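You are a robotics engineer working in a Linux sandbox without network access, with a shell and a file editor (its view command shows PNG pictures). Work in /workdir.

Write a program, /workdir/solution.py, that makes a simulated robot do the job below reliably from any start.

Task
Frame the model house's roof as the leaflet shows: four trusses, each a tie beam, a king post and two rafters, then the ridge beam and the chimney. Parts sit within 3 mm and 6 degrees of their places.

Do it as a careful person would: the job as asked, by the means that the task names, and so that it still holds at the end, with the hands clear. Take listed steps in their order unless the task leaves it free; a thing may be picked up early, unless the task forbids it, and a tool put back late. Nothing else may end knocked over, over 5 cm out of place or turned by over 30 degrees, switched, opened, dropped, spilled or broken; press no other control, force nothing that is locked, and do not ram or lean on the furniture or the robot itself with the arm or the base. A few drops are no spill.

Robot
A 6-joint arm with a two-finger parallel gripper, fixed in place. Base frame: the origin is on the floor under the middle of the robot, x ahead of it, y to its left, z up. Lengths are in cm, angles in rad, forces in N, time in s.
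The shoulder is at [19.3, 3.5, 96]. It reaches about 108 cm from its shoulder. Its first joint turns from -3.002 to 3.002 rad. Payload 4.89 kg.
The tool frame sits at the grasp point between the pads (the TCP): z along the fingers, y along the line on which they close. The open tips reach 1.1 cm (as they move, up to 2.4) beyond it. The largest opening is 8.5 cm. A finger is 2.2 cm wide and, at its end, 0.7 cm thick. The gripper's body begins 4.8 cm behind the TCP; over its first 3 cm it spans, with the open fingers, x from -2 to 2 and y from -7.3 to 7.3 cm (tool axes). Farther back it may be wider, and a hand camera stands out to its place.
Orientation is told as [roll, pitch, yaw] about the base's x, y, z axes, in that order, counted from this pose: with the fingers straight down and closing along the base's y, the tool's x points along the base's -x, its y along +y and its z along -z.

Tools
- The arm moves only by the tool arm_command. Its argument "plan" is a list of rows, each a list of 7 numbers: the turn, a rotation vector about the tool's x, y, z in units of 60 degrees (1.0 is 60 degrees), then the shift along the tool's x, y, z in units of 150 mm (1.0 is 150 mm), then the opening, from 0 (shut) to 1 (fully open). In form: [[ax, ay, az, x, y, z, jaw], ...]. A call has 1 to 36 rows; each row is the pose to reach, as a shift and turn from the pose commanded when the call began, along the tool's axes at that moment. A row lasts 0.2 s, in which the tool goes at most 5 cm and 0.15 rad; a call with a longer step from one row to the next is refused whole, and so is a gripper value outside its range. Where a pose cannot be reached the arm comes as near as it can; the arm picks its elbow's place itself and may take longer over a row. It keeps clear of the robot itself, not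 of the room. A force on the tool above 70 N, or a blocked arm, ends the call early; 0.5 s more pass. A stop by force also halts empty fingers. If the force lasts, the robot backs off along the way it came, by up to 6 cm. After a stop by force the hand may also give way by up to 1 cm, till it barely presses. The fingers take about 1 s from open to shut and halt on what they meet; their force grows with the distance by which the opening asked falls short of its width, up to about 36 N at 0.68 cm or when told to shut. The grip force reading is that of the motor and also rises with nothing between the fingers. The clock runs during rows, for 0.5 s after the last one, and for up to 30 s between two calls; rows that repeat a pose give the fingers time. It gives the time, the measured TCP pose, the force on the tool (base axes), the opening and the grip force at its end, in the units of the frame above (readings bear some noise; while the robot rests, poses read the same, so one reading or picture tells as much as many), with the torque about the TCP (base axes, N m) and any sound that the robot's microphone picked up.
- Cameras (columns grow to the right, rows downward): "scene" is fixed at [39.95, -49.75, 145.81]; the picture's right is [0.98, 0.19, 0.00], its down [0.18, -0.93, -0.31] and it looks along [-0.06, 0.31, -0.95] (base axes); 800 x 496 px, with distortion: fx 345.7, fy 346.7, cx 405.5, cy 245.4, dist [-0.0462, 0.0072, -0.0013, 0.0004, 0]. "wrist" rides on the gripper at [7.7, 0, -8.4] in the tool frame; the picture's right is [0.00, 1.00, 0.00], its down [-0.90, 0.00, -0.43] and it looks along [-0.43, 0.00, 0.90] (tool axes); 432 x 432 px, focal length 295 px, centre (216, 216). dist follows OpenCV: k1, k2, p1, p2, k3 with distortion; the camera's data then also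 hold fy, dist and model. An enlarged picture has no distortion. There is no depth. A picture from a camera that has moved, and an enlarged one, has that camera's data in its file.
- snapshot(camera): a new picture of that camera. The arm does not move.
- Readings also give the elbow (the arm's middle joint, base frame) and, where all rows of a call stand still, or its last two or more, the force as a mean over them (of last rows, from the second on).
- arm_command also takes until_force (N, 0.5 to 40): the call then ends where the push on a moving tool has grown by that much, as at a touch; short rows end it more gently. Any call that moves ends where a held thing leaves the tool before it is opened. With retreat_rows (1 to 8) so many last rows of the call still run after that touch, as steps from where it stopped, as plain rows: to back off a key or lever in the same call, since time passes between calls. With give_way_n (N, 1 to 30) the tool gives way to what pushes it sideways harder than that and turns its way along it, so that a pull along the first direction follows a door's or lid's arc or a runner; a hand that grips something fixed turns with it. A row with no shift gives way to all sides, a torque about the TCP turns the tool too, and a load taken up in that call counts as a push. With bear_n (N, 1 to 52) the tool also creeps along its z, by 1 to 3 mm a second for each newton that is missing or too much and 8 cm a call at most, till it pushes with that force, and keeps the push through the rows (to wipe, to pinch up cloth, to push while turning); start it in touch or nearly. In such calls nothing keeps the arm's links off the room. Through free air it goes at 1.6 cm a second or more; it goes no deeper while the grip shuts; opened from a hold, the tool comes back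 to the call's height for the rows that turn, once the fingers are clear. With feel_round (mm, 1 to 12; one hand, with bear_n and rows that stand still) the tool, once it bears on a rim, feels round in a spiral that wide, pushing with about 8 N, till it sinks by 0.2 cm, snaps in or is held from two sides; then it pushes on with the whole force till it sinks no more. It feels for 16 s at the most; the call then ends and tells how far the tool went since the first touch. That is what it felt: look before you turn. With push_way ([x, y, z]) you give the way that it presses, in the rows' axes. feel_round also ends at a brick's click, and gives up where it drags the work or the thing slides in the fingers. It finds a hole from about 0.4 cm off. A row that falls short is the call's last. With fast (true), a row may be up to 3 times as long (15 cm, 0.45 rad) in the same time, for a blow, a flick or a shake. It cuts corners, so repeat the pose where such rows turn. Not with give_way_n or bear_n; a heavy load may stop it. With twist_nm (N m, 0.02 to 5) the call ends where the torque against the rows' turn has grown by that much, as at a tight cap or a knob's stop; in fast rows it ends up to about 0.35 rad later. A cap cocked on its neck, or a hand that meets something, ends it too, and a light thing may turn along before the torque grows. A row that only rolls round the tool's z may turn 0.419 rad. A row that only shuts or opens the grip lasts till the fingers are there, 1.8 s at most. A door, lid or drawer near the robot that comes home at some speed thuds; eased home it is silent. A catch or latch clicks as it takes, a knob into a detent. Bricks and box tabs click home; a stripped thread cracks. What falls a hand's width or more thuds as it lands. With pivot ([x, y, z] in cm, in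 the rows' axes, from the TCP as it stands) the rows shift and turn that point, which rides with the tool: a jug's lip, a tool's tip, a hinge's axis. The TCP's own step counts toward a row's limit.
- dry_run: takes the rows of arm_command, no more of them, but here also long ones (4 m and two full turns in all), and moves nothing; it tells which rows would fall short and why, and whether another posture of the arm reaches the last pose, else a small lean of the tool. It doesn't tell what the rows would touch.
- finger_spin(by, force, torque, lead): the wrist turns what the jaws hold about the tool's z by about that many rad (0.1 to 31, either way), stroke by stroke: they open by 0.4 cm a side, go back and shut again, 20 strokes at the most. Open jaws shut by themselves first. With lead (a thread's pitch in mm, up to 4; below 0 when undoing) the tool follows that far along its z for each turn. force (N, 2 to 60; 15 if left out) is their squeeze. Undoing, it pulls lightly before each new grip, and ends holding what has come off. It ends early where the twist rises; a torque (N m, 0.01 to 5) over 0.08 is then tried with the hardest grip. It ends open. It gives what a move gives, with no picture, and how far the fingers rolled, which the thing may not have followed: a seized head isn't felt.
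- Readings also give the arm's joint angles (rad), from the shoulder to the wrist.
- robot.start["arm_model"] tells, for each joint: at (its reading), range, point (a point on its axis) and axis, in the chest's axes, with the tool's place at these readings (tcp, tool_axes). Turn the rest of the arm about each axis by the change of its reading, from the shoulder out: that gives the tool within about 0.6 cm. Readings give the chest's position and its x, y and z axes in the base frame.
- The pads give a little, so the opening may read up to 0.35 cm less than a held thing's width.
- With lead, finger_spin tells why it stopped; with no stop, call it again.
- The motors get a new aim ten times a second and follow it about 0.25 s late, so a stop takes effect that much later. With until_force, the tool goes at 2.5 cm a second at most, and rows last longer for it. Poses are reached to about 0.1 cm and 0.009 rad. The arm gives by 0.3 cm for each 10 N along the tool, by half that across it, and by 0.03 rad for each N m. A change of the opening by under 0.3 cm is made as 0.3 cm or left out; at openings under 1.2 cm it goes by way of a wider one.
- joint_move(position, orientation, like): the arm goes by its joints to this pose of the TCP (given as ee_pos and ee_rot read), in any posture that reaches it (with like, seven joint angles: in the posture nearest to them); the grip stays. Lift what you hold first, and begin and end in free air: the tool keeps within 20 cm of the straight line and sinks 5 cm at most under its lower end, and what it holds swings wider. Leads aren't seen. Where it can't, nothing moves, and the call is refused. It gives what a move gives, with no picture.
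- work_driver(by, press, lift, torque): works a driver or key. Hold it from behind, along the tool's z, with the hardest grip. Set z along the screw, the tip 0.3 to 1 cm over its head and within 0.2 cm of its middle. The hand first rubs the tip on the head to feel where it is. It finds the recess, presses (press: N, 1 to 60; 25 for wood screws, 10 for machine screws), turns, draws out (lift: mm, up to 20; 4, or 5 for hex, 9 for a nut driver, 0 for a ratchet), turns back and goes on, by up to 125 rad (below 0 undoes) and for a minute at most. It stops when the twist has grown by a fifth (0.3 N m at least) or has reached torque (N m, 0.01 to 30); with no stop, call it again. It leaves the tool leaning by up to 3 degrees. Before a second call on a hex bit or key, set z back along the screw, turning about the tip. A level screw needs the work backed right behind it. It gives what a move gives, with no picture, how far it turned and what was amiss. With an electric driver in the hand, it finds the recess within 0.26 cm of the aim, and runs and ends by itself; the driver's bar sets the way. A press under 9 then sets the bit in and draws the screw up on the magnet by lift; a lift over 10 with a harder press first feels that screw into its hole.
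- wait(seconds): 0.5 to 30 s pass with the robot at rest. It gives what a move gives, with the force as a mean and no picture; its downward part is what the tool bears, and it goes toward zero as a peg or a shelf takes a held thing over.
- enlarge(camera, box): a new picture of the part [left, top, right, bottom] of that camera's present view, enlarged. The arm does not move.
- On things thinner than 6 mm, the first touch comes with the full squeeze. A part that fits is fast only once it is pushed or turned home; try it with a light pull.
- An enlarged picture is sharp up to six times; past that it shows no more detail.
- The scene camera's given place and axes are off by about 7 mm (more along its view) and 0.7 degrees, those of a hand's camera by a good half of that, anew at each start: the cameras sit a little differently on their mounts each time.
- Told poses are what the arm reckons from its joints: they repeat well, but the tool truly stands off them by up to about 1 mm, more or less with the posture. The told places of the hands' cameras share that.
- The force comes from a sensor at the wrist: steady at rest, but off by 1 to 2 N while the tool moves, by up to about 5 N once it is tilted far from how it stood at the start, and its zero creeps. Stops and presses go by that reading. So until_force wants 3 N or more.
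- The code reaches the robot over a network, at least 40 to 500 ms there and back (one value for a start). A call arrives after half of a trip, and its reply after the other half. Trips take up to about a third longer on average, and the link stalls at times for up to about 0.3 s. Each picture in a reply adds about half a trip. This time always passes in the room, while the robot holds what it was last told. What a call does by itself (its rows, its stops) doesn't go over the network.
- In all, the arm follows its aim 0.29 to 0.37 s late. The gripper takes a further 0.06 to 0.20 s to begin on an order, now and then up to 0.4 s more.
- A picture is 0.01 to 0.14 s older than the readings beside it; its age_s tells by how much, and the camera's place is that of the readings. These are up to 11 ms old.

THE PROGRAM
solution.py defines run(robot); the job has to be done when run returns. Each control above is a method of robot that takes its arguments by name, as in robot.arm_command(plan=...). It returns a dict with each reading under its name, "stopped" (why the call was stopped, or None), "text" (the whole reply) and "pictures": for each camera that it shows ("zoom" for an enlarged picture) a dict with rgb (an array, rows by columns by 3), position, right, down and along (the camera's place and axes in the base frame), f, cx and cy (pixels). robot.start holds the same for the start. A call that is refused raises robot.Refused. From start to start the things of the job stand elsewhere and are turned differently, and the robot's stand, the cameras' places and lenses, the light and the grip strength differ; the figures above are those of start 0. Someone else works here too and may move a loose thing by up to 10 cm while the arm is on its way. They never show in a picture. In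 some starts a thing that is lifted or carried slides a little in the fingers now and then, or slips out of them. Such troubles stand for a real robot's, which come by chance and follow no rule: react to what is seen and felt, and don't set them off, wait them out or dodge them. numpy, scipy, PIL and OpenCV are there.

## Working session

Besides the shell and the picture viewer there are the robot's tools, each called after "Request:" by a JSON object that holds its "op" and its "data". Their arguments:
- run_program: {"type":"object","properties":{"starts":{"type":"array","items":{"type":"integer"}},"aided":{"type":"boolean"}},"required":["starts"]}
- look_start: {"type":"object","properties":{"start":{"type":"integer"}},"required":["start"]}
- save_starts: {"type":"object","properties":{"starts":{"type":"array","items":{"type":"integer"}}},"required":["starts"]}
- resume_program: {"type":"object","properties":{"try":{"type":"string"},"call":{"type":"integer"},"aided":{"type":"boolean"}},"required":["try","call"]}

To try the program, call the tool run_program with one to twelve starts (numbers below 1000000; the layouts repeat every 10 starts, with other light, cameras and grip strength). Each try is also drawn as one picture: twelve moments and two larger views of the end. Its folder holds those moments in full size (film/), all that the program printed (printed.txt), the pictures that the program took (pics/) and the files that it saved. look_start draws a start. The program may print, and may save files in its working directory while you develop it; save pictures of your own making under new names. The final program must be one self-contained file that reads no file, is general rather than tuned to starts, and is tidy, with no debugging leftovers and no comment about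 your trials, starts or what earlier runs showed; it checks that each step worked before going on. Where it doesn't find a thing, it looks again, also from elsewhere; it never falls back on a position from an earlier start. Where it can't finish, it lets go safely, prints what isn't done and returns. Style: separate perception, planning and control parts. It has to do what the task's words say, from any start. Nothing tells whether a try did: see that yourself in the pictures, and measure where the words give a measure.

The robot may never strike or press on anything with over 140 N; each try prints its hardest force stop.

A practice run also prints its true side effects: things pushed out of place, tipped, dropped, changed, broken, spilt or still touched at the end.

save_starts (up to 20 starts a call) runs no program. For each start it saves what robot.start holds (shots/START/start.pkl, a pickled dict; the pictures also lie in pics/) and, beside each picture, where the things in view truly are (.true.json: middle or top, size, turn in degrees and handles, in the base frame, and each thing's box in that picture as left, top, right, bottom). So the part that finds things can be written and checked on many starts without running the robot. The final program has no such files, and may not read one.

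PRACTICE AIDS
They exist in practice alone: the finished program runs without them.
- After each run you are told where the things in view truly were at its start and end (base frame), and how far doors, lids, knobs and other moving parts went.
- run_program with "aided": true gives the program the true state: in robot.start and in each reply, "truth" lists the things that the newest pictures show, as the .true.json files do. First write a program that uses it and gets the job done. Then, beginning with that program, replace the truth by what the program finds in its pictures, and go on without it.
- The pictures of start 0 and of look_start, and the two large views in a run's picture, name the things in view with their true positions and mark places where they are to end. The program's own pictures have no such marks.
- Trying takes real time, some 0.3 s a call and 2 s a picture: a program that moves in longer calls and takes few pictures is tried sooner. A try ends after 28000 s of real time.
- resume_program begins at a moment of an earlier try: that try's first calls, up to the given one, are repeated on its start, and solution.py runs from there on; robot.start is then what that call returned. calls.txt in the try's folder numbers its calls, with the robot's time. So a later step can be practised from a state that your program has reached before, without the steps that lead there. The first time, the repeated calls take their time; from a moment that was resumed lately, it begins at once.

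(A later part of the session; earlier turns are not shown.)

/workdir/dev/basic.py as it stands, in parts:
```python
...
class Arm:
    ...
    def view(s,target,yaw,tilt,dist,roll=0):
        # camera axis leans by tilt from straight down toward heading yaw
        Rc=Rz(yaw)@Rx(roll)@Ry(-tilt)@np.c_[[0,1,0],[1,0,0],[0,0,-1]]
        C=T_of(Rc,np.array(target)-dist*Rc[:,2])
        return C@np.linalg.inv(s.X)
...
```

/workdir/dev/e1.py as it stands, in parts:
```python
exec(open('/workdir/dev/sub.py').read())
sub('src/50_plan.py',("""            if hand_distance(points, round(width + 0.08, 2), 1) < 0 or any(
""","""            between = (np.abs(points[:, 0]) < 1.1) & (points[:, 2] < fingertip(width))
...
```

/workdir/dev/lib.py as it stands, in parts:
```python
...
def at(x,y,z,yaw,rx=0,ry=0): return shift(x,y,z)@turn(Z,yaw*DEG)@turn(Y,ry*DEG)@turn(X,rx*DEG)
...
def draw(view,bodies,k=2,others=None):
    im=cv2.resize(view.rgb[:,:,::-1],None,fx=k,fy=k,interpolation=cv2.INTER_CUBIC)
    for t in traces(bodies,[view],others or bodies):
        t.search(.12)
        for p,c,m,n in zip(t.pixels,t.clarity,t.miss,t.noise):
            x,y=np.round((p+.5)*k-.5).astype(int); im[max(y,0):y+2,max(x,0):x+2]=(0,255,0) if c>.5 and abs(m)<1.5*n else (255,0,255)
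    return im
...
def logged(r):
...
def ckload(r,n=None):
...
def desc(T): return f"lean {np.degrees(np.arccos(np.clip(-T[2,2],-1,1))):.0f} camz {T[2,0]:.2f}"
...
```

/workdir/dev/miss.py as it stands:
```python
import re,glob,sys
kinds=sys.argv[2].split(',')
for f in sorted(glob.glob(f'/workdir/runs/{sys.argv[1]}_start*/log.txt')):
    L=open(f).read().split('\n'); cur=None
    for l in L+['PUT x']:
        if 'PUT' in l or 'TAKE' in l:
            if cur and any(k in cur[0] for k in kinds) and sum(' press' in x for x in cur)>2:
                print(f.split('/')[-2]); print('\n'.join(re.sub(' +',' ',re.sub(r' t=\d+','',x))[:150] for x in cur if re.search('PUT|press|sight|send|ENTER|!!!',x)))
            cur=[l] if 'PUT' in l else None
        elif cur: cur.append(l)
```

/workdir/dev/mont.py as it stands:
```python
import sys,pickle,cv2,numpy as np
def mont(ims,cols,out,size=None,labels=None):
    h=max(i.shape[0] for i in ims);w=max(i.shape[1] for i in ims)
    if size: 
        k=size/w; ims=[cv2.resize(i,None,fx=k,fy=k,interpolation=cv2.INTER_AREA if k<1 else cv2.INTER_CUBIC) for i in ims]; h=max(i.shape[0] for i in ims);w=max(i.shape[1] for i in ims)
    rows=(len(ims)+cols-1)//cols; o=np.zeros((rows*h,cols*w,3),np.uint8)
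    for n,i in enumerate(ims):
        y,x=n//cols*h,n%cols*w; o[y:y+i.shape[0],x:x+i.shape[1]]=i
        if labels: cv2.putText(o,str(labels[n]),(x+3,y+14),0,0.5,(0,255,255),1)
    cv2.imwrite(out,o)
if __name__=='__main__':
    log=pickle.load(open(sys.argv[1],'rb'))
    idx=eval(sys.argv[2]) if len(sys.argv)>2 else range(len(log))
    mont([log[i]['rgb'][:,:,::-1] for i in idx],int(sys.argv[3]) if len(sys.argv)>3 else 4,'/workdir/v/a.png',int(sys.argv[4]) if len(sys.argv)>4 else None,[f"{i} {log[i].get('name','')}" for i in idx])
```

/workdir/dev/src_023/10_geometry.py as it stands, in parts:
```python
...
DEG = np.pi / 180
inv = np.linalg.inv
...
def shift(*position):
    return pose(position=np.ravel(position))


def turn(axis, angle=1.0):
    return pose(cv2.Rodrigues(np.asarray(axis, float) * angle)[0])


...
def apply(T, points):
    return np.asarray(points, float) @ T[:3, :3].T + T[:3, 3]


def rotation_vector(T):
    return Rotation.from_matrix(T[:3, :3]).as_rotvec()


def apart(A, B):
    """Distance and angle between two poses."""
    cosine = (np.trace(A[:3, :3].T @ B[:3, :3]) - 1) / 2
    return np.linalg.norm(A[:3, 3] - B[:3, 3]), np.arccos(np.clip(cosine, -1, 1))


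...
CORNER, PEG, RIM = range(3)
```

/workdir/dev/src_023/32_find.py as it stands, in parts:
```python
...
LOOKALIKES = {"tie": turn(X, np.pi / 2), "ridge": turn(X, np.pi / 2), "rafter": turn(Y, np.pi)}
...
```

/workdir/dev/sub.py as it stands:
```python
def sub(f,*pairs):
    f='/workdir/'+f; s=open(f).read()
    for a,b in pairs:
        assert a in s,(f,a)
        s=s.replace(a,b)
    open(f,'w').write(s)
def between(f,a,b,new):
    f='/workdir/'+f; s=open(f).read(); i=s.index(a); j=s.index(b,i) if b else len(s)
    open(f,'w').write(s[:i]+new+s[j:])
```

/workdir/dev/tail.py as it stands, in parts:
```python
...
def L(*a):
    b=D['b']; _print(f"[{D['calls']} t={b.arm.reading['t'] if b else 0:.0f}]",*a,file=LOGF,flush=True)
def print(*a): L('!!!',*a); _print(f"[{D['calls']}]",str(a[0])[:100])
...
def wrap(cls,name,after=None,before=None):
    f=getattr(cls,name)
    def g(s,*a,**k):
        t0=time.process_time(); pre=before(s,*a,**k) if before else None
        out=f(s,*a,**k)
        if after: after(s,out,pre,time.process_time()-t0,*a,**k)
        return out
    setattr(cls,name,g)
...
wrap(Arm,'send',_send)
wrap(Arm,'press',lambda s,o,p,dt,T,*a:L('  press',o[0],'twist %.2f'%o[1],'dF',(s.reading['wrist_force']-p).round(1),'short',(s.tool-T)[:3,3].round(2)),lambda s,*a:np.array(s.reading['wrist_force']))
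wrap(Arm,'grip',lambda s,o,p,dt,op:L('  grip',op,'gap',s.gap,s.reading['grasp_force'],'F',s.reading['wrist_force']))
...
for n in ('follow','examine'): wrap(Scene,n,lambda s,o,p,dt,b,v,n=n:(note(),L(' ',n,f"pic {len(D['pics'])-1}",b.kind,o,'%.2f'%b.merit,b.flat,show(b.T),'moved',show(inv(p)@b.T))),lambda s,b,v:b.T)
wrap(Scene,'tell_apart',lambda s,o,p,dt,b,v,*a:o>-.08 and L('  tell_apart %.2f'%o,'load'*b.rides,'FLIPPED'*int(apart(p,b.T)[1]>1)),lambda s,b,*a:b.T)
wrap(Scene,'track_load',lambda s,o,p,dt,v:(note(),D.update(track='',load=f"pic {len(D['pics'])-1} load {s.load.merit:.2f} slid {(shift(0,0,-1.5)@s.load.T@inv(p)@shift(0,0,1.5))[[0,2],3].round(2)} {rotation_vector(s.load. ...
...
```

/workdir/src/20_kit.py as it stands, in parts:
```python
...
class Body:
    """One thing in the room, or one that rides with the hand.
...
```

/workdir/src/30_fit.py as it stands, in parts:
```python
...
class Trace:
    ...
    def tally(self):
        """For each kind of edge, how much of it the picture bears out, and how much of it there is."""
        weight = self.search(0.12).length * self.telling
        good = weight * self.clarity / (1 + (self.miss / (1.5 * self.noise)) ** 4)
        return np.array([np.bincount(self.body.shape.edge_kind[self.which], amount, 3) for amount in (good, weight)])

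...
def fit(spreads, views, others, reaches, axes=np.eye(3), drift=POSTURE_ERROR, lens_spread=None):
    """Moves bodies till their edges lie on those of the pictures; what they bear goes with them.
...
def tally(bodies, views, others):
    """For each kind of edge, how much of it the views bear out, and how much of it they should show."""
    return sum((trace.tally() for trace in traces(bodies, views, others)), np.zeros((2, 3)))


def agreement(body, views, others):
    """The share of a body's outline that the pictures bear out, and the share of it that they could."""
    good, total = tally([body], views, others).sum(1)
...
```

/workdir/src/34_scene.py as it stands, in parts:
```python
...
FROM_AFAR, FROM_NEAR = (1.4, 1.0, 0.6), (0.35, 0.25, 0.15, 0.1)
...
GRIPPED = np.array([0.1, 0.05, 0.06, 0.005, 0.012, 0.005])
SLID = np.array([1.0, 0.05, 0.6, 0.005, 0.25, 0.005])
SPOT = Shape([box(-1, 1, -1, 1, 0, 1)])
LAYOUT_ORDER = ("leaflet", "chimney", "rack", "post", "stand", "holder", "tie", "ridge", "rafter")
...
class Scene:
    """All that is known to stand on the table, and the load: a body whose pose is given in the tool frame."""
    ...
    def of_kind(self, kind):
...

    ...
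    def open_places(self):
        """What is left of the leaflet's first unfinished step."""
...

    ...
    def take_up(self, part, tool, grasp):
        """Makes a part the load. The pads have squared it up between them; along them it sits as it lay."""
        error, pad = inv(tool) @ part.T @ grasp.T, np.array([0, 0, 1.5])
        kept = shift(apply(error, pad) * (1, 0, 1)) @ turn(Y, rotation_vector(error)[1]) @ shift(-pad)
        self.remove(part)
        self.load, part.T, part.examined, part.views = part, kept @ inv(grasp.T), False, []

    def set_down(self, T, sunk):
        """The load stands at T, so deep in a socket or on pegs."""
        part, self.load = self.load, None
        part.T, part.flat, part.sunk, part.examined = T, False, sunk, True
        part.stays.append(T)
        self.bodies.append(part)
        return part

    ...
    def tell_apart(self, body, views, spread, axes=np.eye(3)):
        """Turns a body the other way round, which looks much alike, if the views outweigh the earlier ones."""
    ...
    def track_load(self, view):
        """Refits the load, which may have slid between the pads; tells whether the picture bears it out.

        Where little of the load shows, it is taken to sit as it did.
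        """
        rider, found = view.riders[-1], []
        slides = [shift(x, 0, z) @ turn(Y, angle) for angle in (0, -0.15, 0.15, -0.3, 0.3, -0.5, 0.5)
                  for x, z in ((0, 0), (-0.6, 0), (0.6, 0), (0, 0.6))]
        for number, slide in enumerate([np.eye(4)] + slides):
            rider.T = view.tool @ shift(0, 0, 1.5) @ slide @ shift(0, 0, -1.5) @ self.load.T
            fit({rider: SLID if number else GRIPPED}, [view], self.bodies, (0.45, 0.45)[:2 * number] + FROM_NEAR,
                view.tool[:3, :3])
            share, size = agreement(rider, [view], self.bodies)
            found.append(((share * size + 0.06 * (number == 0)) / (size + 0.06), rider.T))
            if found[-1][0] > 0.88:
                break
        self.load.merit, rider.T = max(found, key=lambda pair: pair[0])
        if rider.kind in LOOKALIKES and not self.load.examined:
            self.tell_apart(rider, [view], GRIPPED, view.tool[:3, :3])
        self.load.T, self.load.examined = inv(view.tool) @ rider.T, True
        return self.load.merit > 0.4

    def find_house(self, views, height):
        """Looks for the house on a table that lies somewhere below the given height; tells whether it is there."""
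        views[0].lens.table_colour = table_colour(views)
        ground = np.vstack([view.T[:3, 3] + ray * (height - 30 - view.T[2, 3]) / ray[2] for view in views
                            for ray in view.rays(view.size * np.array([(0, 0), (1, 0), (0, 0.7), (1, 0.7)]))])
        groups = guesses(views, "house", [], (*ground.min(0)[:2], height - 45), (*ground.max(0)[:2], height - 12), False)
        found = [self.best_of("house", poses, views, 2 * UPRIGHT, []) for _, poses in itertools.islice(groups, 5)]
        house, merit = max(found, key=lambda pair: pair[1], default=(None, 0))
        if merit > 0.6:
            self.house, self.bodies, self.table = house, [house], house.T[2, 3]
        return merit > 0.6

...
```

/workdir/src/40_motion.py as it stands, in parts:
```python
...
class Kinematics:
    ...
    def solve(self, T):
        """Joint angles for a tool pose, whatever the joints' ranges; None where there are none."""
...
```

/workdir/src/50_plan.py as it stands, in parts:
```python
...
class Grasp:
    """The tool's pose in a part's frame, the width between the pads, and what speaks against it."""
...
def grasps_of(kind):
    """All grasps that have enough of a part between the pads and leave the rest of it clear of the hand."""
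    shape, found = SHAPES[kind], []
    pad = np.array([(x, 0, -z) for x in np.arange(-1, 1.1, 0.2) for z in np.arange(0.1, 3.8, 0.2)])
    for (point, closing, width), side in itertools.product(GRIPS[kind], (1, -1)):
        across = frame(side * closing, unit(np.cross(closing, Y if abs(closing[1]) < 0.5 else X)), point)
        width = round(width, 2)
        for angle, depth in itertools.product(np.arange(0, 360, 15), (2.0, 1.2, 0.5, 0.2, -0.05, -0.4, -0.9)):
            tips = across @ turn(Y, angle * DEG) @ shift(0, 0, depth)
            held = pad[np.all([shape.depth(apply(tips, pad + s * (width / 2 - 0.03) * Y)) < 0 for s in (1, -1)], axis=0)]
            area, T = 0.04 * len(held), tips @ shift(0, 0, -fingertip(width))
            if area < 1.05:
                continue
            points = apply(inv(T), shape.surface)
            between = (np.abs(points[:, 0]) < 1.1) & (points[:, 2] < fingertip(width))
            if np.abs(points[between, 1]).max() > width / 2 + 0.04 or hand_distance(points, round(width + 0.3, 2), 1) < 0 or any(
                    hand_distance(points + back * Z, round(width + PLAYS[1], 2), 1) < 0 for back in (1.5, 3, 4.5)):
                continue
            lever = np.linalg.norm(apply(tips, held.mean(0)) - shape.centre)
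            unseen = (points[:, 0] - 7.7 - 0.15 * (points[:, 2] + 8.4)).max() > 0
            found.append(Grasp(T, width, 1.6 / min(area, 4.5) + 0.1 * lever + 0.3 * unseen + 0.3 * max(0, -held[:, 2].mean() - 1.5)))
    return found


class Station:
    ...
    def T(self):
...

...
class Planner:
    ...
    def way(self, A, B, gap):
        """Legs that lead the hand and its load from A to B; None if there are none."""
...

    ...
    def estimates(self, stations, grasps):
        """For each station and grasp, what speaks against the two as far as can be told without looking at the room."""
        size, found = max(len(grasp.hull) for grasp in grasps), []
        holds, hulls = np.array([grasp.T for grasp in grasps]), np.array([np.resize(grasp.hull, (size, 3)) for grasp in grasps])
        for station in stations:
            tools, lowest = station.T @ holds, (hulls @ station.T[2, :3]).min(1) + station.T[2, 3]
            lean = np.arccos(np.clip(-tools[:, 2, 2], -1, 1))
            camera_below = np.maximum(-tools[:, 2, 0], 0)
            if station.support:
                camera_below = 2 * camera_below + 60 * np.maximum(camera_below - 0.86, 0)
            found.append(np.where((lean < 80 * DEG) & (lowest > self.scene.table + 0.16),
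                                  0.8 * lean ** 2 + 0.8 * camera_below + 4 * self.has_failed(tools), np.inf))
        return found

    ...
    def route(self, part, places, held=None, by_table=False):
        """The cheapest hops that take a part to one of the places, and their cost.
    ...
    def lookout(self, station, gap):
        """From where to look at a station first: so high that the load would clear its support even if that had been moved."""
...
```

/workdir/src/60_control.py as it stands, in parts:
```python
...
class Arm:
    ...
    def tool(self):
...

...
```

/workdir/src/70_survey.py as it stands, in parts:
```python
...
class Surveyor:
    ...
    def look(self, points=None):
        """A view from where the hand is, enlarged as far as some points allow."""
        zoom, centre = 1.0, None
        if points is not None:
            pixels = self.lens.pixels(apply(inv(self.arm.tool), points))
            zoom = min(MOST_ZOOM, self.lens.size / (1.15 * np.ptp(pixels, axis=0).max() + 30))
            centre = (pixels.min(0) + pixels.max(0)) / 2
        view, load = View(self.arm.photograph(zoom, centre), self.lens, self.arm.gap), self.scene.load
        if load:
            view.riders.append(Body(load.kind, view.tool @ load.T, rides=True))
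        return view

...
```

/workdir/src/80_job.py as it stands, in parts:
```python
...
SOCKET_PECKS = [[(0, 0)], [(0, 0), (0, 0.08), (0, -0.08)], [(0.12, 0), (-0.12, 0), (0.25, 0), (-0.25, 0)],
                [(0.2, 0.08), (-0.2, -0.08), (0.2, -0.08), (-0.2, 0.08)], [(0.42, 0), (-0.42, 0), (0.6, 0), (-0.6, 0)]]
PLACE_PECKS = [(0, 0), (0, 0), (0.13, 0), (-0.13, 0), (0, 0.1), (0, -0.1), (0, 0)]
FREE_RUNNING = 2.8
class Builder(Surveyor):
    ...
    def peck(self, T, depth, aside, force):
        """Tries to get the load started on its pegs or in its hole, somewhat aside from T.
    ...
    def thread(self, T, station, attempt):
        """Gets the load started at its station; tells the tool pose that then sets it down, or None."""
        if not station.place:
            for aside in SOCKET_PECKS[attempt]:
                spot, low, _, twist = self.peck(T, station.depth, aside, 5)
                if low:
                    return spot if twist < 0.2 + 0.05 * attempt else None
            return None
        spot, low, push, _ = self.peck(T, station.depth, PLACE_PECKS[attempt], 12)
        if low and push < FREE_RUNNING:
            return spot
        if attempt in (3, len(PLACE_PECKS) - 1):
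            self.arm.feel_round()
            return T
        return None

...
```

```bash
cd /workdir && cat > /tmp/e3.py <<'EOF'
exec(open('/workdir/dev/sub.py').read())
sub('src/80_job.py',('''        if attempt in (3, len(PLACE_PECKS) - 1):
''','''        if attempt >= (len(PLACE_PECKS) - 1 if low else 2):
'''))
sub('dev/tail.py',("L('  press',o[0],'twist %.2f'%o[1]","L('  press',o[0]<FREE_RUNNING,'twist %.2f'%o[1]"),
("""wrap(Scene,'tell_apart',lambda s,o,p,dt,b,v,*a:o>-.08 and L('  tell_apart %.2f'%o,'load'*b.rides,'FLIPPED'*int(apart(p,b.T)[1]>1)),lambda s,b,*a:b.T)""",
"""wrap(Scene,'tell_apart',lambda s,o,p,dt,b,v,*a:(b.conviction<15 or apart(p[0],b.T)[1]>1) and L('  tell_apart %.0f -> %.0f'%(p[1],b.conviction),'load'*b.rides,'FLIPPED'*int(apart(p[0],b.T)[1]>1)),lambda s,b,*a:(b.T,b.conviction))"""))
EOF
python3 /tmp/e3.py; python3 dev/miss.py 023 chimney | cut -c1-140; python3 dev/t.py | head -17
```

```text
023_start54
[243] PUT rafter 1 on the chimney's side
[245] sight pic 87 load 0.97 slid [-0.07 0.06] 0.0 house 0.73 [-0.01 -0.06] off [-0.44 0.03 9.57] [ 0.3 -0.3 -0.2]
[248] sight pic 88 load 0.96 slid [0.01 0.01] -0.3 house 0.76 [-0.04 0.03] off [ 0.15 -0.04 1.76] [ 0.1 0.5 -0.5]
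[250] press True twist 0.13 dF [-0.4 -0.1 3.9] short [0.02 0.02 0.18]
[251] press False twist 0.14 dF [-2.7 0.9 9.3] short [-0.08 0.13 0.59]
[252] sight pic 89 load 0.90 slid [-0.14 0.09] 3.5 house 0.82 [ 0.03 -0.01] off [-0.25 0.01 0.2 ] [ 0.1 -4.1 -0.1]
[253] send 5 [20] False off [ 0.11 -0.17 -0.58] 0.015 F [0.4, -1.0, -0.7] M [0.08, 0.02, 0.0] gap 1.4 [] 
[254] sight pic 90 load 0.94 slid [ 0.01 -0.04] 0.7 house 0.81 [ 0.06 -0.03] off [-0.21 0.03 1.81] [-0.2 -4.1 -0.3]
[256] sight pic 91 load 0.92 slid [ 0.02 -0.03] 0.3 house 0.85 [-0.01 -0.01] off [0.01 0.02 1.72] [ 0.1 -0.2 -0.2]
[257] press True twist 0.09 dF [-0.2 0.1 0.1] short [-0.03 0.03 -0.04]
[258] press True twist 0.02 dF [ 0.9 -0.7 2.1] short [-0.01 0.03 0.06]
[259] sight pic 92 load 0.94 slid [-0. -0.01] 0.1 house 0.86 [-0.01 0.03] off [-0.06 -0.01 -0.13] [0. 0.3 0.1]
[262] ENTER rafter 1 on the chimney's side True [ 0.05 -0.02 -0.17][-0.2 -0.8 0.3]
023_start54
[671] PUT chimney
[673] sight pic 214 load 0.86 slid [ 0.03 -0.02] 0.5 house 0.66 [-0.08 -0.04] off [ 0.14 -0.02 15.48] [-0. -0.5 -0.3]
[676] sight pic 215 load 0.89 slid [-0.01 0.02] 0.0 house 0.91 [-0.03 0.02] off [-0.01 -0.07 2.38] [-0.2 -0.1 0.1]
[678] press True twist 0.28 dF [ 1.3 -1.6 1. ] short [-0. -0.09 0.05]
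[680] sight pic 216 load 0.90 slid [0. 0.] 0.3 house 0.88 [ 0.02 -0.01] off [-0.03 0.01 3.25] [-0.1 -0.4 -0.2]
[682] sight pic 217 load 0.87 slid [0.01 0.01] 0.1 house 0.91 [0. 0.] off [-0.01 -0.03 2.48] [ 0.2 0.2 -0.1]
[683] press False twist 0.03 dF [-0.2 0.4 1.3] short [0.02 0.05 0.47]
[685] sight pic 218 load 0.90 slid [0.01 0.01] 0.1 house 0.89 [-0.02 -0. ] off [0.02 0. 3.21] [ 0. -0.2 -0.2]
[687] sight pic 219 load 0.85 slid [0.01 0.01] 0.1 house 0.91 [ 0.01 -0.01] off [0.03 0.02 2.44] [-0.2 0.1 0.4]
[689] press True twist 0.08 dF [-1.3 -1.5 10.4] short [0.05 0.04 0.48]
[690] send 2 [8.0] False off [ 0.22 -0.19 -1.61] 0.013 F [-0.1, -1.4, 0.4] M [0.16, -0.01, 0.07] gap 3.59 stopped in row 2: it sank and bear
[691] press True twist 0.25 dF [ 2.1 -0.9 4.9] short [ 0.1 -0.05 0.17]
[692] sight pic 220 load 0.87 slid [0.02 0.02] -0.1 house 0.87 [-0.01 0.01] off [ 0.16 0.04 -0.02] [ 0.1 -0.7 0. ]
[695] ENTER chimney True [-0.03 0.04 -0.03][ 0.2 0.2 -0.1]
[701] !!! The roof is framed.
023_start62
[321] PUT rafter 4 on the chimney's side
[324] sight pic 105 load 0.94 slid [-0.1 0.11] -0.4 house 0.73 [-0.04 -0.04] off [-0.51 -0.03 11.35] [ 0.3 -0.2 -0.3]
[327] sight pic 106 load 0.91 slid [ 0. -0.02] -0.2 house 0.79 [0.03 0.02] off [-0.02 -0.03 1.59] [ 0.2 -0.2 0.1]
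[328] press True twist 0.06 dF [0.1 0.4 9.6] short [-0. 0.04 0.24]
[330] sight pic 107 load 0.95 slid [ 0.01 -0. ] 0.1 house 0.75 [ 0.03 -0.02] off [-0.03 0.02 2.35] [-0.1 0.2 0.2]
[332] sight pic 108 load 0.93 slid [-0. -0.01] -0.1 house 0.75 [-0. 0.02] off [ 0.01 -0. 1.63] [ 0.2 -0.1 0.3]
[333] press True twist 0.07 dF [0.7 1.2 8.8] short [0.03 0.03 0.24]
[335] sight pic 109 load 0.93 slid [0. 0.] 0.1 house 0.76 [ 0.01 -0.01] off [0.03 0.05 2.46] [ 0.1 0. -0.4]
[337] sight pic 110 load 0.91 slid [ 0. -0.01] -0.1 house 0.78 [0. 0.01] off [-0.02 0. 1.6 ] [0.1 0. 0.1]
[338] press True twist 0.02 dF [ 0.5 0.7 11.7] short [-0.01 0.04 0.21]
[339] send 2 [8.0] False off [-0.06 -0.3 -0.6 ] 0.065 F [0.3, 3.9, 0.6] M [-0.44, 0.0, -0.27] gap 1.36 stopped in row 2: it sank and bears a
[340] press True twist 0.08 dF [-3.7 -4. 6.2] short [-0.12 -0.09 0.12]
[341] sight pic 111 load 0.82 slid [ 0. -0.01] 0.4 house 0.75 [0. 0.07] off [-0.07 0.01 -0.05] [-0.4 0.1 -0.6]
[344] ENTER rafter 4 on the chimney's side True [ 0.04 0.11 -0.09][ 0. 0. -1.2]
023_start62
[772] PUT chimney
[774] sight pic 238 load 0.72 slid [-0.33 0.76] -29.0 house 0.79 [-0.03 -0.01] off [-3.39 -0.03 15.42] [ 0. 29. -0.1]
[777] sight pic 239 load 0.80 slid [0.01 0. ] -0.0 house 0.56 [-0.02 -0.02] off [ 0.03 -0.01 2.44] [-0.1 0.1 -0.1]
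[778] press True twist 0.09 dF [ 0.3 0.7 -0.3] short [ 0.02 0.06 -0.05]
[779] press False twist 0.03 dF [-1.1 -0.3 2.3] short [ 0. -0.06 0.67]
[780] sight pic 240 load 0.75 slid [-0. 0.] -0.0 house 0.66 [ 0.01 -0.01] off [-0.04 -0.05 0.46] [-0.1 -0.1 -0.1]
[782] sight pic 241 load 0.79 slid [-0. 0.] 0.0 house 0.58 [-0. 0.01] off [0.02 0. 3.23] [-0.1 -0.1 -0.2]
[784] sight pic 242 load 0.80 slid [-0. 0.] 0.0 house 0.57 [-0.01 0.01] off [ 0. -0.01 2.41] [-0.1 -0.1 0.3]
[785] press True twist 0.01 dF [-1. -0.2 0.9] short [ 0.04 -0.01 0.07]
[786] press True twist 0.18 dF [2.1 2. 0.2] short [-0. -0.02 -0.02]
[787] sight pic 243 load 0.69 slid [-0.17 -0.79] 31.3 house 0.88 [ 0.01 -0.01] off [3.17 0.01 1.51] [ 0.1 -31.7 -0.3]
[789] sight pic 244 load 0.82 slid [-0. 0.] -0.5 house 0.84 [ 0.02 -0. ] off [3.09 0.01 4.91] [ -0.1 -30.8 -0.3]
[802] !!! Trying again: the house may have moved.
023_start62
[802] PUT chimney
[804] sight pic 250 load 0.65 slid [ 0.05 -0.29] 30.4 house 0.87 [-0.01 0.02] off [ 3.27 -0.04 16.51] [ 0. -30.4 0.1]
[807] sight pic 251 load 0.90 slid [-0.01 -0. ] -0.5 house 0.86 [-0.05 -0. ] off [ 0.02 -0.02 2.5 ] [ 0. 0.5 -0.1]
[809] press False twist 0.01 dF [ 0.3 -0.2 0.2] short [0.01 0.02 0.49]
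[811] sight pic 252 load 0.90 slid [-0. -0.] -0.0 house 0.87 [ 0.01 -0. ] off [0.02 0.03 3.32] [ 0. -0.1 -0.1]
[813] sight pic 253 load 0.90 slid [0. 0.] 0.0 house 0.87 [-0.01 0. ] off [ 0.03 -0.05 2.47] [ 0. -0.1 0. ]
[814] press True twist 0.02 dF [-0.6 0.2 0.4] short [ 0.02 -0.05 0. ]
[815] press True twist 0.05 dF [-1.3 -1.7 6.1] short [ 0.02 -0. 0.28]
[816] sight pic 254 load 0.92 slid [-0.01 0. ] -0.1 house 0.86 [ 0.01 -0. ] off [-0.02 -0.01 0.09] [0. 0.1 0.1]
[819] ENTER chimney True [ 0.06 -0.01 -0.04][-0.1 -0.2 0.1]
[826] !!! The roof is framed.
['cur', '.6/.03/.1/.03', '.6/.02/.2/.05', '.5/.03/.2/.05', '.7/.02/.1/.03', 'w2', 'nostop', 'best']
tie     none   28  0  0  0 |  1  0  0 |  4  0  0 |  2  0  0 |  4  0  0 |  4  0  0 |  1  0  0 |  0  0  0
tie     shift  28 11  0  0 | 10  0  0 |  9  0  0 |  9  0  0 | 10  0  0 | 13  0  0 | 10  0  0 |  1  0  0
tie     turn   28 13  3  0 | 11  1  0 | 11  1  0 | 10  1  0 | 11  1  0 | 12  1  0 | 11  1  0 |  0  0  0
post    none   55  1  0  0 |  2  0  0 |  3  0  0 |  2  0  0 |  3  0  0 |  5  0  0 |  3  0  0 |  1  0  0
post    shift  55 20  3  0 | 20  2  0 | 20  2  0 | 20  2  0 | 20  2  0 | 20  2  0 | 20  2  0 | 14  1  0
post    turn   55 22  2  0 | 17  2  0 | 17  2  0 | 17  2  0 | 18  2  0 | 21  3  0 | 17  2  0 | 12  0  0
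rafter  none   85  1  0  0 |  2  0  0 |  2  0  0 |  2  0  0 |  2  0  0 |  2  0  0 |  2  0  0 |  1  0  0
rafter  shift  85 22  7  1 | 21  6  1 | 20  7  0 | 21  7  1 | 21  6  0 | 20  6  0 | 19  6  1 | 13  2  0
rafter  turn   85 25  8  0 | 20  4  0 | 20  4  0 | 20  5  0 | 20  4  0 | 21  5  0 | 17  4  0 | 11  1  0
ridge   none   24  0  0  0 |  0  0  0 |  0  0  0 |  0  0  0 |  0  0  0 |  0  0  0 |  0  0  0 |  0  0  0
ridge   shift  24  0  0  0 |  0  0  0 |  0  0  0 |  0  0  0 |  0  0  0 |  0  0  0 |  0  0  0 |  0  0  0
ridge   turn   24  1  0  0 |  0  0  0 |  0  0  0 |  0  0  0 |  0  0  0 |  0  0  0 |  0  0  0 |  0  0  0
chimney none   38  7  5  1 |  7  5  1 |  7  5  1 |  7  5  1 |  7  5  1 |  7  5  1 |  8  6  2 |  7  0  0
chimney shift  38 24  9  2 | 20  9  1 | 20  8  1 | 20  9  0 | 20  7  1 | 20  9  1 | 20  9  1 | 16  2  0
chimney turn   38 23  8  2 | 21  7  1 | 21  8  2 | 21  7  1 | 21  8  2 | 21  7  1 | 21  7  1 | 19  3  0
[[0.47 0.   0.   0.79 0.   0.   0.08 0.03 0.32]
```

```bash
cd /workdir && cat > /tmp/e4.py <<'EOF'
exec(open('/workdir/dev/sub.py').read())
sub('src/80_job.py',('''        spot, low, push, _ = self.peck(T, station.depth, PLACE_PECKS[attempt], 12)
        if low and push < FREE_RUNNING:
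            return spot
''','''        spot, low, push, twist = self.peck(T, station.depth, PLACE_PECKS[attempt], 12)
        if low and push < FREE_RUNNING and twist < most_twist:
            return spot
'''),('''        if not station.place:
            for aside in SOCKET_PECKS[attempt]:
                spot, low, _, twist = self.peck(T, station.depth, aside, 5)
                if low:
                    return spot if twist < 0.2 + 0.05 * attempt else None
''','''        most_twist = 0.2 + 0.05 * attempt
        if not station.place:
            for aside in SOCKET_PECKS[attempt]:
                spot, low, _, twist = self.peck(T, station.depth, aside, 5)
                if low:
                    return spot if twist < most_twist else None
'''))
sub('src/50_plan.py',('''            found.append(Grasp(T, width, 1.6 / min(area, 4.5) + 0.1 * lever + 0.3 * unseen + 0.3 * max(0, -held[:, 2].mean() - 1.5)))
''','''            end_on, deep = max(0, points[:, 2].max() - 9), max(0, -held[:, 2].mean() - 1.5)
            found.append(Grasp(T, width, 1.6 / min(area, 4.5) + 0.1 * lever + 0.3 * unseen + 0.2 * end_on + 0.3 * deep))
'''))
between('src/34_scene.py','''        rider, found = view.riders[-1], []''','''    def find_house''','''        load, rider, axes, found = self.load, view.riders[-1], view.tool[:3, :3], []
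        pad, size = shift(0, 0, 1.5), 0.25 * (load.shape.edge_kind != PEG).sum()
        for number, slide in enumerate([np.eye(4)] + SLIDES):
            rider.T = view.tool @ pad @ slide @ inv(pad) @ load.T
            fit({rider: SLID if number else GRIPPED}, [view], self.bodies, (0.45, 0.45)[:2 * number] + FROM_NEAR, axes)
            good, total = tally([rider], [view], self.bodies).sum(1) / size
            distance, angle = apart(view.tool @ pad, rider.T @ inv(load.T) @ pad)
            bonus = 0.06 * (number == 0)
            found.append((good - 0.6 * total + bonus / 2 - 0.1 * angle - 0.03 * distance, (good + bonus) / (total + 0.06), rider.T))
            if number == 0 and found[0][1] > 0.9:
                break
        _, load.merit, rider.T = max(found, key=lambda entry: entry[0])
        if rider.kind in LOOKALIKES and not load.examined:
            self.tell_apart(rider, [view], GRIPPED, axes)
        load.T, load.conviction, load.examined = inv(view.tool) @ rider.T, rider.conviction, True
        return load.merit > 0.4

''')
sub('src/34_scene.py',('''SPOT = Shape''','''SLIDES = [shift(x, 0, z) @ turn(Y, angle) for angle in (0, -0.06, 0.06, -0.15, 0.15, -0.3, 0.3, -0.5, 0.5)
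          for x, z in ((0, 0), (-0.6, 0), (0.6, 0), (0, 0.6))]
SPOT = Shape'''))
sub('src/70_survey.py',('''            view.riders.append(Body(load.kind, view.tool @ load.T, rides=True))
''','''            view.riders.append(load.at(view.tool @ load.T))
'''))
sub('src/34_scene.py',('''        self.load, part.T, part.examined, part.views = part, kept @ inv(grasp.T), False, []
''','''        self.load, part.T, part.rides, part.examined, part.views = part, kept @ inv(grasp.T), True, False, []
'''),('''        part.T, part.flat, part.sunk, part.examined = T, False, sunk, True
''','''        part.T, part.rides, part.flat, part.sunk, part.examined = T, False, False, sunk, True
'''))
EOF
python3 /tmp/e4.py
cat > dev/t4.py <<'EOF'
exec(open('/workdir/dev/lib.py').read())
d,V=logged('023_start62')
v2,_,R2=V(251); true=inv(v2.tool)@R2[-1].T
PAD=shift(0,0,1.5)
for i in (238,250,251):
  for a in (-6,-4,-2,0,2,4,6):
    v,B,R=V(i); sc=Scene(); sc.bodies=B
    sc.load=Body('chimney',PAD@turn(Y,a*DEG)@inv(PAD)@true,rides=True)
    t=time.time(); ok=sc.track_load(v)
    S=inv(PAD)@sc.load.T@inv(true)@PAD
    print(i,a,ok,'%.2f'%sc.load.merit,S[[0,2],3].round(2),'%.1f'%(rotation_vector(S)[1]/DEG),'%.1fs'%(time.time()-t))
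EOF
export OMP_NUM_THREADS=1 OPENBLAS_NUM_THREADS=1; python3 dev/t4.py
```

```text
238 -6 True 0.87 [-0.01  0.06] -4.7 0.5s
238 -4 True 0.85 [0.07 0.01] -5.1 0.5s
238 -2 True 0.61 [ 0.2  -0.11] -5.6 0.5s
238 0 True 0.87 [-0.01  0.06] -4.7 0.5s
238 2 True 0.64 [ 0.25 -0.15] -5.9 0.5s
238 4 True 0.74 [-0.09  0.56] -28.0 0.5s
238 6 True 0.87 [-0.01  0.06] -4.7 0.5s
250 -6 True 0.65 [0.01 0.01] 0.8 0.5s
250 -4 True 0.66 [ 0.02 -0.02] 0.5 0.5s
250 -2 True 0.65 [ 0.01 -0.  ] 0.6 0.5s
250 0 True 0.76 [ 0.01 -0.01] 0.2 0.5s
250 2 True 0.74 [0.   0.02] 1.6 0.5s
250 4 True 0.65 [0.01 0.01] 0.8 0.5s
250 6 True 0.65 [0.01 0.01] 0.8 0.5s
251 -6 True 0.83 [-0.  0.] -0.0 0.6s
251 -4 True 0.83 [-0.  0.] -0.0 0.6s
251 -2 True 0.83 [-0.  0.] -0.0 0.6s
251 0 True 0.90 [-0.  0.] -0.0 0.0s
251 2 True 0.83 [-0.  0.] -0.0 0.6s
251 4 True 0.83 [ 0. -0.] -0.1 0.6s
251 6 True 0.83 [-0.  0.] -0.0 0.5s
```

```bash
cd /workdir && cat > /tmp/e5.py <<'EOF'
exec(open('/workdir/dev/sub.py').read())
between('src/34_scene.py','SLIDES = [','SPOT = Shape','''SLIDES = [turn(Y, angle) for angle in np.linspace(-0.52, 0.52, 27)] + [
    shift(x, 0, z) @ turn(Y, angle) for angle in (0, -0.07, 0.07, -0.15, 0.15, -0.3, 0.3, -0.5, 0.5)
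    for x, z in ((-0.6, 0), (0.6, 0), (0, 0.6))]
''')
EOF
python3 /tmp/e5.py; export OMP_NUM_THREADS=1 OPENBLAS_NUM_THREADS=1; python3 dev/t4.py | head -14
```

```text
238 -6 True 0.69 [ 0.15 -0.02] -5.6 0.7s
238 -4 True 0.85 [0.07 0.01] -5.1 0.9s
238 -2 True 0.74 [-0.09  0.56] -28.0 0.8s
238 0 True 0.74 [-0.09  0.56] -28.0 0.8s
238 2 True 0.64 [ 0.24 -0.14] -5.9 0.8s
238 4 True 0.74 [-0.09  0.56] -28.0 0.8s
238 6 True 0.87 [-0.01  0.06] -4.7 0.8s
250 -6 True 0.65 [0.01 0.01] 0.8 0.8s
250 -4 True 0.65 [ 0.01 -0.  ] 0.6 0.8s
250 -2 True 0.66 [ 0.02 -0.01] 0.6 0.8s
250 0 True 0.76 [ 0.01 -0.01] 0.2 0.8s
250 2 True 0.74 [0.   0.02] 1.6 0.8s
250 4 True 0.66 [ 0.02 -0.02] 0.5 0.8s
250 6 True 0.65 [0.01 0.01] 0.8 0.8s
```

```bash
cd /workdir && cat > /tmp/t5.py <<'EOF'
exec(open('/workdir/dev/lib.py').read())
d,V=logged('023_start62')
v2,_,R2=V(251); true=inv(v2.tool)@R2[-1].T
PAD=shift(0,0,1.5)
v,B,R=V(238); r=v.riders[-1]; ims=[]
for S in (shift(-.01,0,.06)@turn(Y,-4.7*DEG),shift(.24,0,-.14)@turn(Y,-5.9*DEG)):
    r.T=v.tool@PAD@S@inv(PAD)@true
    ims.append(draw(v,[r],2,B)); print(agreement(r,[v],B))
cv2.imwrite('v/a.png',np.hstack(ims))
for reaches in ((0.45,0.45)+FROM_NEAR,FROM_NEAR,FROM_NEAR[1:],(.25,.25,.15,.15,.1)):
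  out=[]
  for a in np.arange(-10,1):
    r.T=v.tool@PAD@turn(Y,a*DEG)@inv(PAD)@true
    fit({r:SLID},[v],B,reaches,v.tool[:3,:3]); out.append(round(float(agreement(r,[v],B)[0]),2))
  print(reaches,out)
EOF
export OMP_NUM_THREADS=1 OPENBLAS_NUM_THREADS=1; python3 /tmp/t5.py
```

```text
(np.float64(0.9354370489620111), np.float64(0.7522431507725795))
(np.float64(0.674268148782931), np.float64(0.6978384866732213))
(0.45, 0.45, 0.35, 0.25, 0.15, 0.1) [0.66, 0.66, 0.66, 0.64, 0.64, 0.64, 0.64, 0.5, 0.51, 0.51, 0.52]
(0.35, 0.25, 0.15, 0.1) [0.65, 0.67, 0.65, 0.68, 0.69, 0.69, 0.83, 0.57, 0.61, 0.61, 0.61]
(0.25, 0.15, 0.1) [0.55, 0.69, 0.54, 0.61, 0.94, 0.94, 0.94, 0.74, 0.6, 0.61, 0.47]
(0.25, 0.25, 0.15, 0.15, 0.1) [0.69, 0.68, 0.69, 0.48, 0.94, 0.94, 0.94, 0.94, 0.61, 0.61, 0.61]
```

View /workdir/v/a.png

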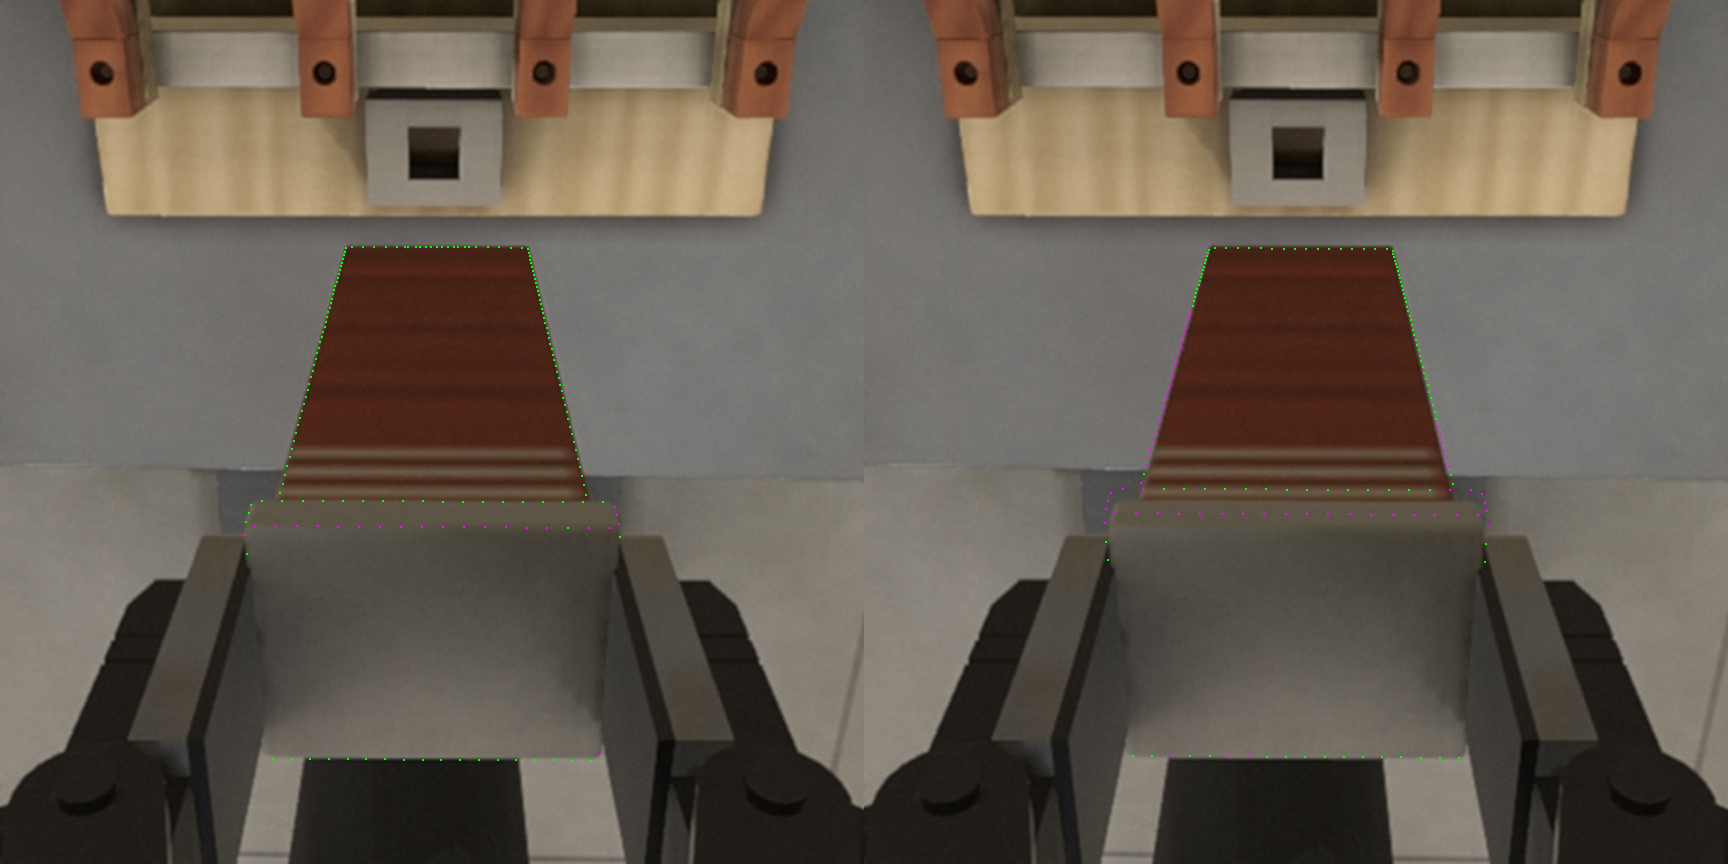

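```bash
cd /workdir && cat > /tmp/e5.py <<'EOF'
exec(open('/workdir/dev/sub.py').read())
between('src/34_scene.py','SLIDES = [','SPOT = Shape','''# How a load may have slid between the pads, each with the reaches of the search for its edges.
SLIDES = [(np.eye(4), FROM_NEAR)] + [(turn(Y, angle), (0.25, 0.25, 0.15, 0.1)) for angle in np.linspace(-0.3, 0.3, 16)] + [
    (shift(x, 0, z) @ turn(Y, angle), (0.45, 0.45) + FROM_NEAR) for angle in (0, -0.15, 0.15, -0.3, 0.3, -0.5, 0.5)
    for x, z in ((0, 0), (-0.6, 0), (0.6, 0), (0, 0.6))]
''')
sub('src/34_scene.py',('for number, slide in enumerate([np.eye(4)] + SLIDES):','for number, (slide, reaches) in enumerate(SLIDES):'),
('self.bodies, (0.45, 0.45)[:2 * number] + FROM_NEAR, axes)','self.bodies, reaches, axes)'))
EOF
python3 /tmp/e5.py; export OMP_NUM_THREADS=1 OPENBLAS_NUM_THREADS=1; python3 dev/t4.py | head -14
cat > dev/t5.py <<'EOF'
# benchmark of the load tracker on logged sights with made-up slides
exec(open('/workdir/dev/lib.py').read())
import collections
rng=np.random.default_rng(1); E=collections.defaultdict(list); PAD=shift(0,0,1.5)
for s in sys.argv[1:]:
    d,V=logged(s)
    for i,p in enumerate(d['log']):
        if not p['name'].endswith('sight') or not p.get('riders'): continue
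        k=p['riders'][-1][0]
        if rng.random()>{'rafter':.15,'tie':.4,'post':.4}.get(k,1): continue
        v,B,R=V(i); true=inv(v.tool)@R[-1].T
        if agreement(R[-1],[v],B)[0]<.85: continue
        for name,S in (('none',shift(rng.normal(0,.06,3)*(1,0,1))),('shift',shift(apply(turn(Y,rng.uniform(0,6.3)),(rng.uniform(.25,.9),0,0)))),('turn',turn(Y,rng.choice((-1,1))*rng.uniform(2,15)*DEG))):
            sc=Scene(); sc.bodies=B; sc.load=Body(k,PAD@S@inv(PAD)@true,rides=True); sc.load.examined=True; v.offset=p.get('offset',v.offset)
            sc.track_load(v); e1=np.linalg.norm(sc.load.corners-apply(true,sc.load.shape.corners),axis=1).max()
            if e1>.15: sc.track_load(v)
            E[k,name].append((e1,np.linalg.norm(sc.load.corners-apply(true,sc.load.shape.corners),axis=1).max()))
for k,e in sorted(E.items()):
    e=np.array(e); print(k,len(e),*[(e>t).sum(0) for t in (.15,.4,1)])
EOF
(python3 dev/t5.py 023_start5{3,4,5} > /tmp/o1 &  python3 dev/t5.py 023_start6{0,1,6} > /tmp/o2; wait); paste /tmp/o1 /tmp/o2
```

```text
238 -6 True 0.87 [-0.01  0.06] -4.7 0.5s
238 -4 True 0.87 [-0.01  0.06] -4.7 0.5s
238 -2 True 0.87 [-0.01  0.06] -4.7 0.5s
238 0 True 0.87 [-0.01  0.06] -4.7 0.5s
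238 2 True 0.87 [-0.01  0.06] -4.7 0.5s
238 4 True 0.87 [-0.01  0.06] -4.7 0.5s
238 6 True 0.87 [-0.01  0.06] -4.7 0.5s
250 -6 True 0.66 [ 0.01 -0.01] 0.7 0.5s
250 -4 True 0.66 [ 0.02 -0.02] 0.5 0.6s
250 -2 True 0.65 [ 0.01 -0.01] 0.7 0.5s
250 0 True 0.76 [ 0.01 -0.01] 0.2 0.5s
250 2 True 0.74 [0.   0.02] 1.6 0.6s
250 4 True 0.66 [ 0.01 -0.  ] 0.9 0.6s
250 6 True 0.66 [ 0.01 -0.  ] 0.8 0.6s
('chimney', 'none') 9 [1 1] [0 0] [0 0]	('chimney', 'none') 9 [0 0] [0 0] [0 0]
('chimney', 'shift') 9 [4 4] [0 0] [0 0]	('chimney', 'shift') 9 [5 5] [3 3] [1 1]
('chimney', 'turn') 9 [2 2] [0 0] [0 0]	('chimney', 'turn') 9 [4 4] [0 0] [0 0]
('post', 'none') 16 [2 2] [0 0] [0 0]	('post', 'none') 14 [0 0] [0 0] [0 0]
('post', 'shift') 16 [7 7] [0 0] [0 0]	('post', 'shift') 14 [5 4] [0 0] [0 0]
('post', 'turn') 16 [6 5] [0 0] [0 0]	('post', 'turn') 14 [1 0] [0 0] [0 0]
('rafter', 'none') 49 [0 0] [0 0] [0 0]	('rafter', 'none') 21 [1 1] [0 0] [0 0]
('rafter', 'shift') 49 [5 4] [1 0] [0 0]	('rafter', 'shift') 21 [5 5] [3 2] [0 0]
('rafter', 'turn') 49 [4 4] [0 0] [0 0]	('rafter', 'turn') 21 [7 6] [1 1] [0 0]
('ridge', 'none') 9 [0 0] [0 0] [0 0]	('ridge', 'none') 9 [0 0] [0 0] [0 0]
('ridge', 'shift') 9 [0 0] [0 0] [0 0]	('ridge', 'shift') 9 [0 0] [0 0] [0 0]
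('ridge', 'turn') 9 [0 0] [0 0] [0 0]	('ridge', 'turn') 9 [0 0] [0 0] [0 0]
('tie', 'none') 8 [0 0] [0 0] [0 0]	('tie', 'none') 4 [0 0] [0 0] [0 0]
('tie', 'shift') 8 [3 3] [0 0] [0 0]	('tie', 'shift') 4 [2 2] [0 0] [0 0]
('tie', 'turn') 8 [3 3] [1 0] [0 0]	('tie', 'turn') 4 [3 3] [0 0] [0 0]
```

```bash
cd /workdir && cat dev/t1.py; grep -h "checkpoint.*built 16" runs/023_start*/log.txt | head -30; grep -H "DROP" runs/02[13]_start*/log.txt | cut -c1-150
```

```text
exec(open('/workdir/dev/lib.py').read())
class Done(Exception): pass
for s in map(int,sys.argv[1:]):
    fs=sorted(int(f.split('ck')[-1][:-4]) for f in glob.glob(f'/workdir/runs/021_start{s}/ck*.pkl'))
    seen=set()
    for n in fs:
        b=ckload(f'021_start{s}',n); k=len(b.scene.built)
        if k in seen or not 8<=k<16 or b.scene.lost: continue
        seen.add(k); P=b.scene.open_places()
        for p in b.scene.loose_parts(): p.examined=True
        R={}; r0=b.planner.route
        def route(*a,**kw):
            h,c=r0(*a,**kw)
            if h: R[id(h[0])]=(h,c)
            return h,c
        b.planner.route=route
        def take(part,hop):
            h,c=R[id(hop)]
            print(s,n,k,'%.1f'%c,desc(part.T@hop.grasp.T)[5:].replace('camz ',''),'>',' > '.join(f"{(x.station.place and 'PL') or (x.station.support and x.station.support.kind[:3]) or 'tab'} {desc(x.station.T@x.grasp.T)[5:].replace('camz ','')}" for x in h),'%.0fs'%(time.time()-t),flush=True)
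        b.take=take; b.put=lambda h:None; b.drag=lambda p:print(s,n,k,'DRAG %.0fs'%(time.time()-t),flush=True)
        t=time.time(); b.advance(P)
[595 t=1329] --- checkpoint 595 built 16
[601 t=1337] --- checkpoint 601 built 16
[636 t=1319] --- checkpoint 636 built 16
[642 t=1327] --- checkpoint 642 built 16
[1496 t=3457] --- checkpoint 1496 built 16
[1502 t=3467] --- checkpoint 1502 built 16
[704 t=1752] --- checkpoint 704 built 16
[710 t=1763] --- checkpoint 710 built 16
[734 t=1762] --- checkpoint 734 built 16
[740 t=1770] --- checkpoint 740 built 16
[535 t=1180] --- checkpoint 535 built 16
[541 t=1190] --- checkpoint 541 built 16
[667 t=1681] --- checkpoint 667 built 16
[673 t=1690] --- checkpoint 673 built 16
[737 t=1794] --- checkpoint 737 built 16
[743 t=1802] --- checkpoint 743 built 16
[558 t=1445] --- checkpoint 558 built 16
[564 t=1457] --- checkpoint 564 built 16
runs/021_start55/log.txt:[160 t=377] DROP post [70.7 35.2 92.8] house frame [12.6  1.8 18.8]
runs/021_start55/log.txt:[381 t=961] DROP rafter [45.7 73.  80.8] house frame [-32.1   9.9   6.8]
runs/021_start56/log.txt:[495 t=1079] DROP rafter [66.3 33.5 97.2] house frame [15.7  1.8 23.2]
runs/021_start56/log.txt:[513 t=1116] DROP rafter [73.6 30.  95.8] house frame [23.4  4.2 21.8]
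runs/021_start58/log.txt:[72 t=168] DROP tie [ 62.1 -46.   88.9] house frame [29.   5.1 14.9]
runs/021_start58/log.txt:[126 t=301] DROP tie [ 40.9 -53.6  88.5] house frame [ 36.8 -15.9  14.5]
runs/023_start55/log.txt:[90 t=217] DROP tie [73.8 31.4 88.8] house frame [17.4  1.4 14.8]
runs/023_start55/log.txt:[310 t=776] DROP rafter [80.5 32.3 77.8] house frame [21.1  7.1  3.8]
runs/023_start58/log.txt:[197 t=461] DROP post [ 64.9 -33.1  93.2] house frame [16.2  7.9 19.2]
runs/023_start58/log.txt:[624 t=1545] DROP rafter [ 51.8 -44.   90.1] house frame [27.  -5.2 16.1]
runs/023_start60/log.txt:[94 t=214] DROP tie [ 66.1 -42.3  77.6] house frame [30.7  2.6  3.6]
runs/023_start60/log.txt:[490 t=1076] DROP rafter [ 71.4 -37.8  91.2] house frame [26.2  7.8 17.1]
```

```bash
cd /workdir && cat > /tmp/t6.py <<'EOF'
exec(open('/workdir/dev/lib.py').read())
import re
src=open('/workdir/src/50_plan.py').read().replace('lean < 80 * DEG','lean < 92 * DEG')
exec(compile(src,'plan','exec'))
for s,n in ((53,601),(54,642),(58,710),(59,740),(60,541),(61,673),(62,743),(66,564)):
    b=ckload(f'023_start{s}',n); sc=b.scene; r=sc.of_kind('ridge')[0]
    r.T=shift(0,0,-.1)@r.T@turn(X,np.pi/2); r.examined=True
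    t=time.time(); h,c=b.planner.route(r,sc.open_places())
    print(s,'%.1f'%c,h and [(x.grasp.width,desc(r.T@x.grasp.T),desc(x.station.T@x.grasp.T)) for x in h],'%.1fs'%(time.time()-t))
    if h:
        x=h[0]; T0=r.T@x.grasp.T; sc.take_up(r,T0,x.grasp); L=b.planner.lookout(x.station,1.7)
        print('   way',b.planner.way(shift(0,0,3)@T0,L,1.7) is not None,b.kinematics.solve(x.station.T@x.grasp.T))
EOF
export OMP_NUM_THREADS=1 OPENBLAS_NUM_THREADS=1; python3 /tmp/t6.py
```

```text
53 6.5 [(1.7, 'lean 0 camz -0.00', 'lean 90 camz 0.00')] 2.5s
   way True [ 0.327  0.901  1.318  0.648  0.505 -1.57 ]
54 6.5 [(1.7, 'lean 0 camz -0.00', 'lean 90 camz 0.00')] 0.4s
   way True [ 0.163  0.977  1.16   0.569  0.626 -1.567]
58 inf None 0.4s
59 6.5 [(1.7, 'lean 0 camz 0.00', 'lean 90 camz 0.00')] 0.9s
   way True [ 0.296  1.038  1.036  0.505  0.572 -1.568]
60 6.5 [(1.7, 'lean 0 camz 0.00', 'lean 90 camz 0.00')] 0.6s
   way True [-0.722  1.082  0.943  0.458  0.722  1.573]
61 6.5 [(1.7, 'lean 0 camz 0.00', 'lean 90 camz -0.00')] 0.3s
   way True [ 0.175  1.135  0.838  0.4    0.694 -1.573]
62 inf None 1.4s
66 6.5 [(1.7, 'lean 0 camz 0.00', 'lean 90 camz 0.00')] 0.7s
   way True [0.218 1.171 0.76  0.363 0.618 1.573]
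```

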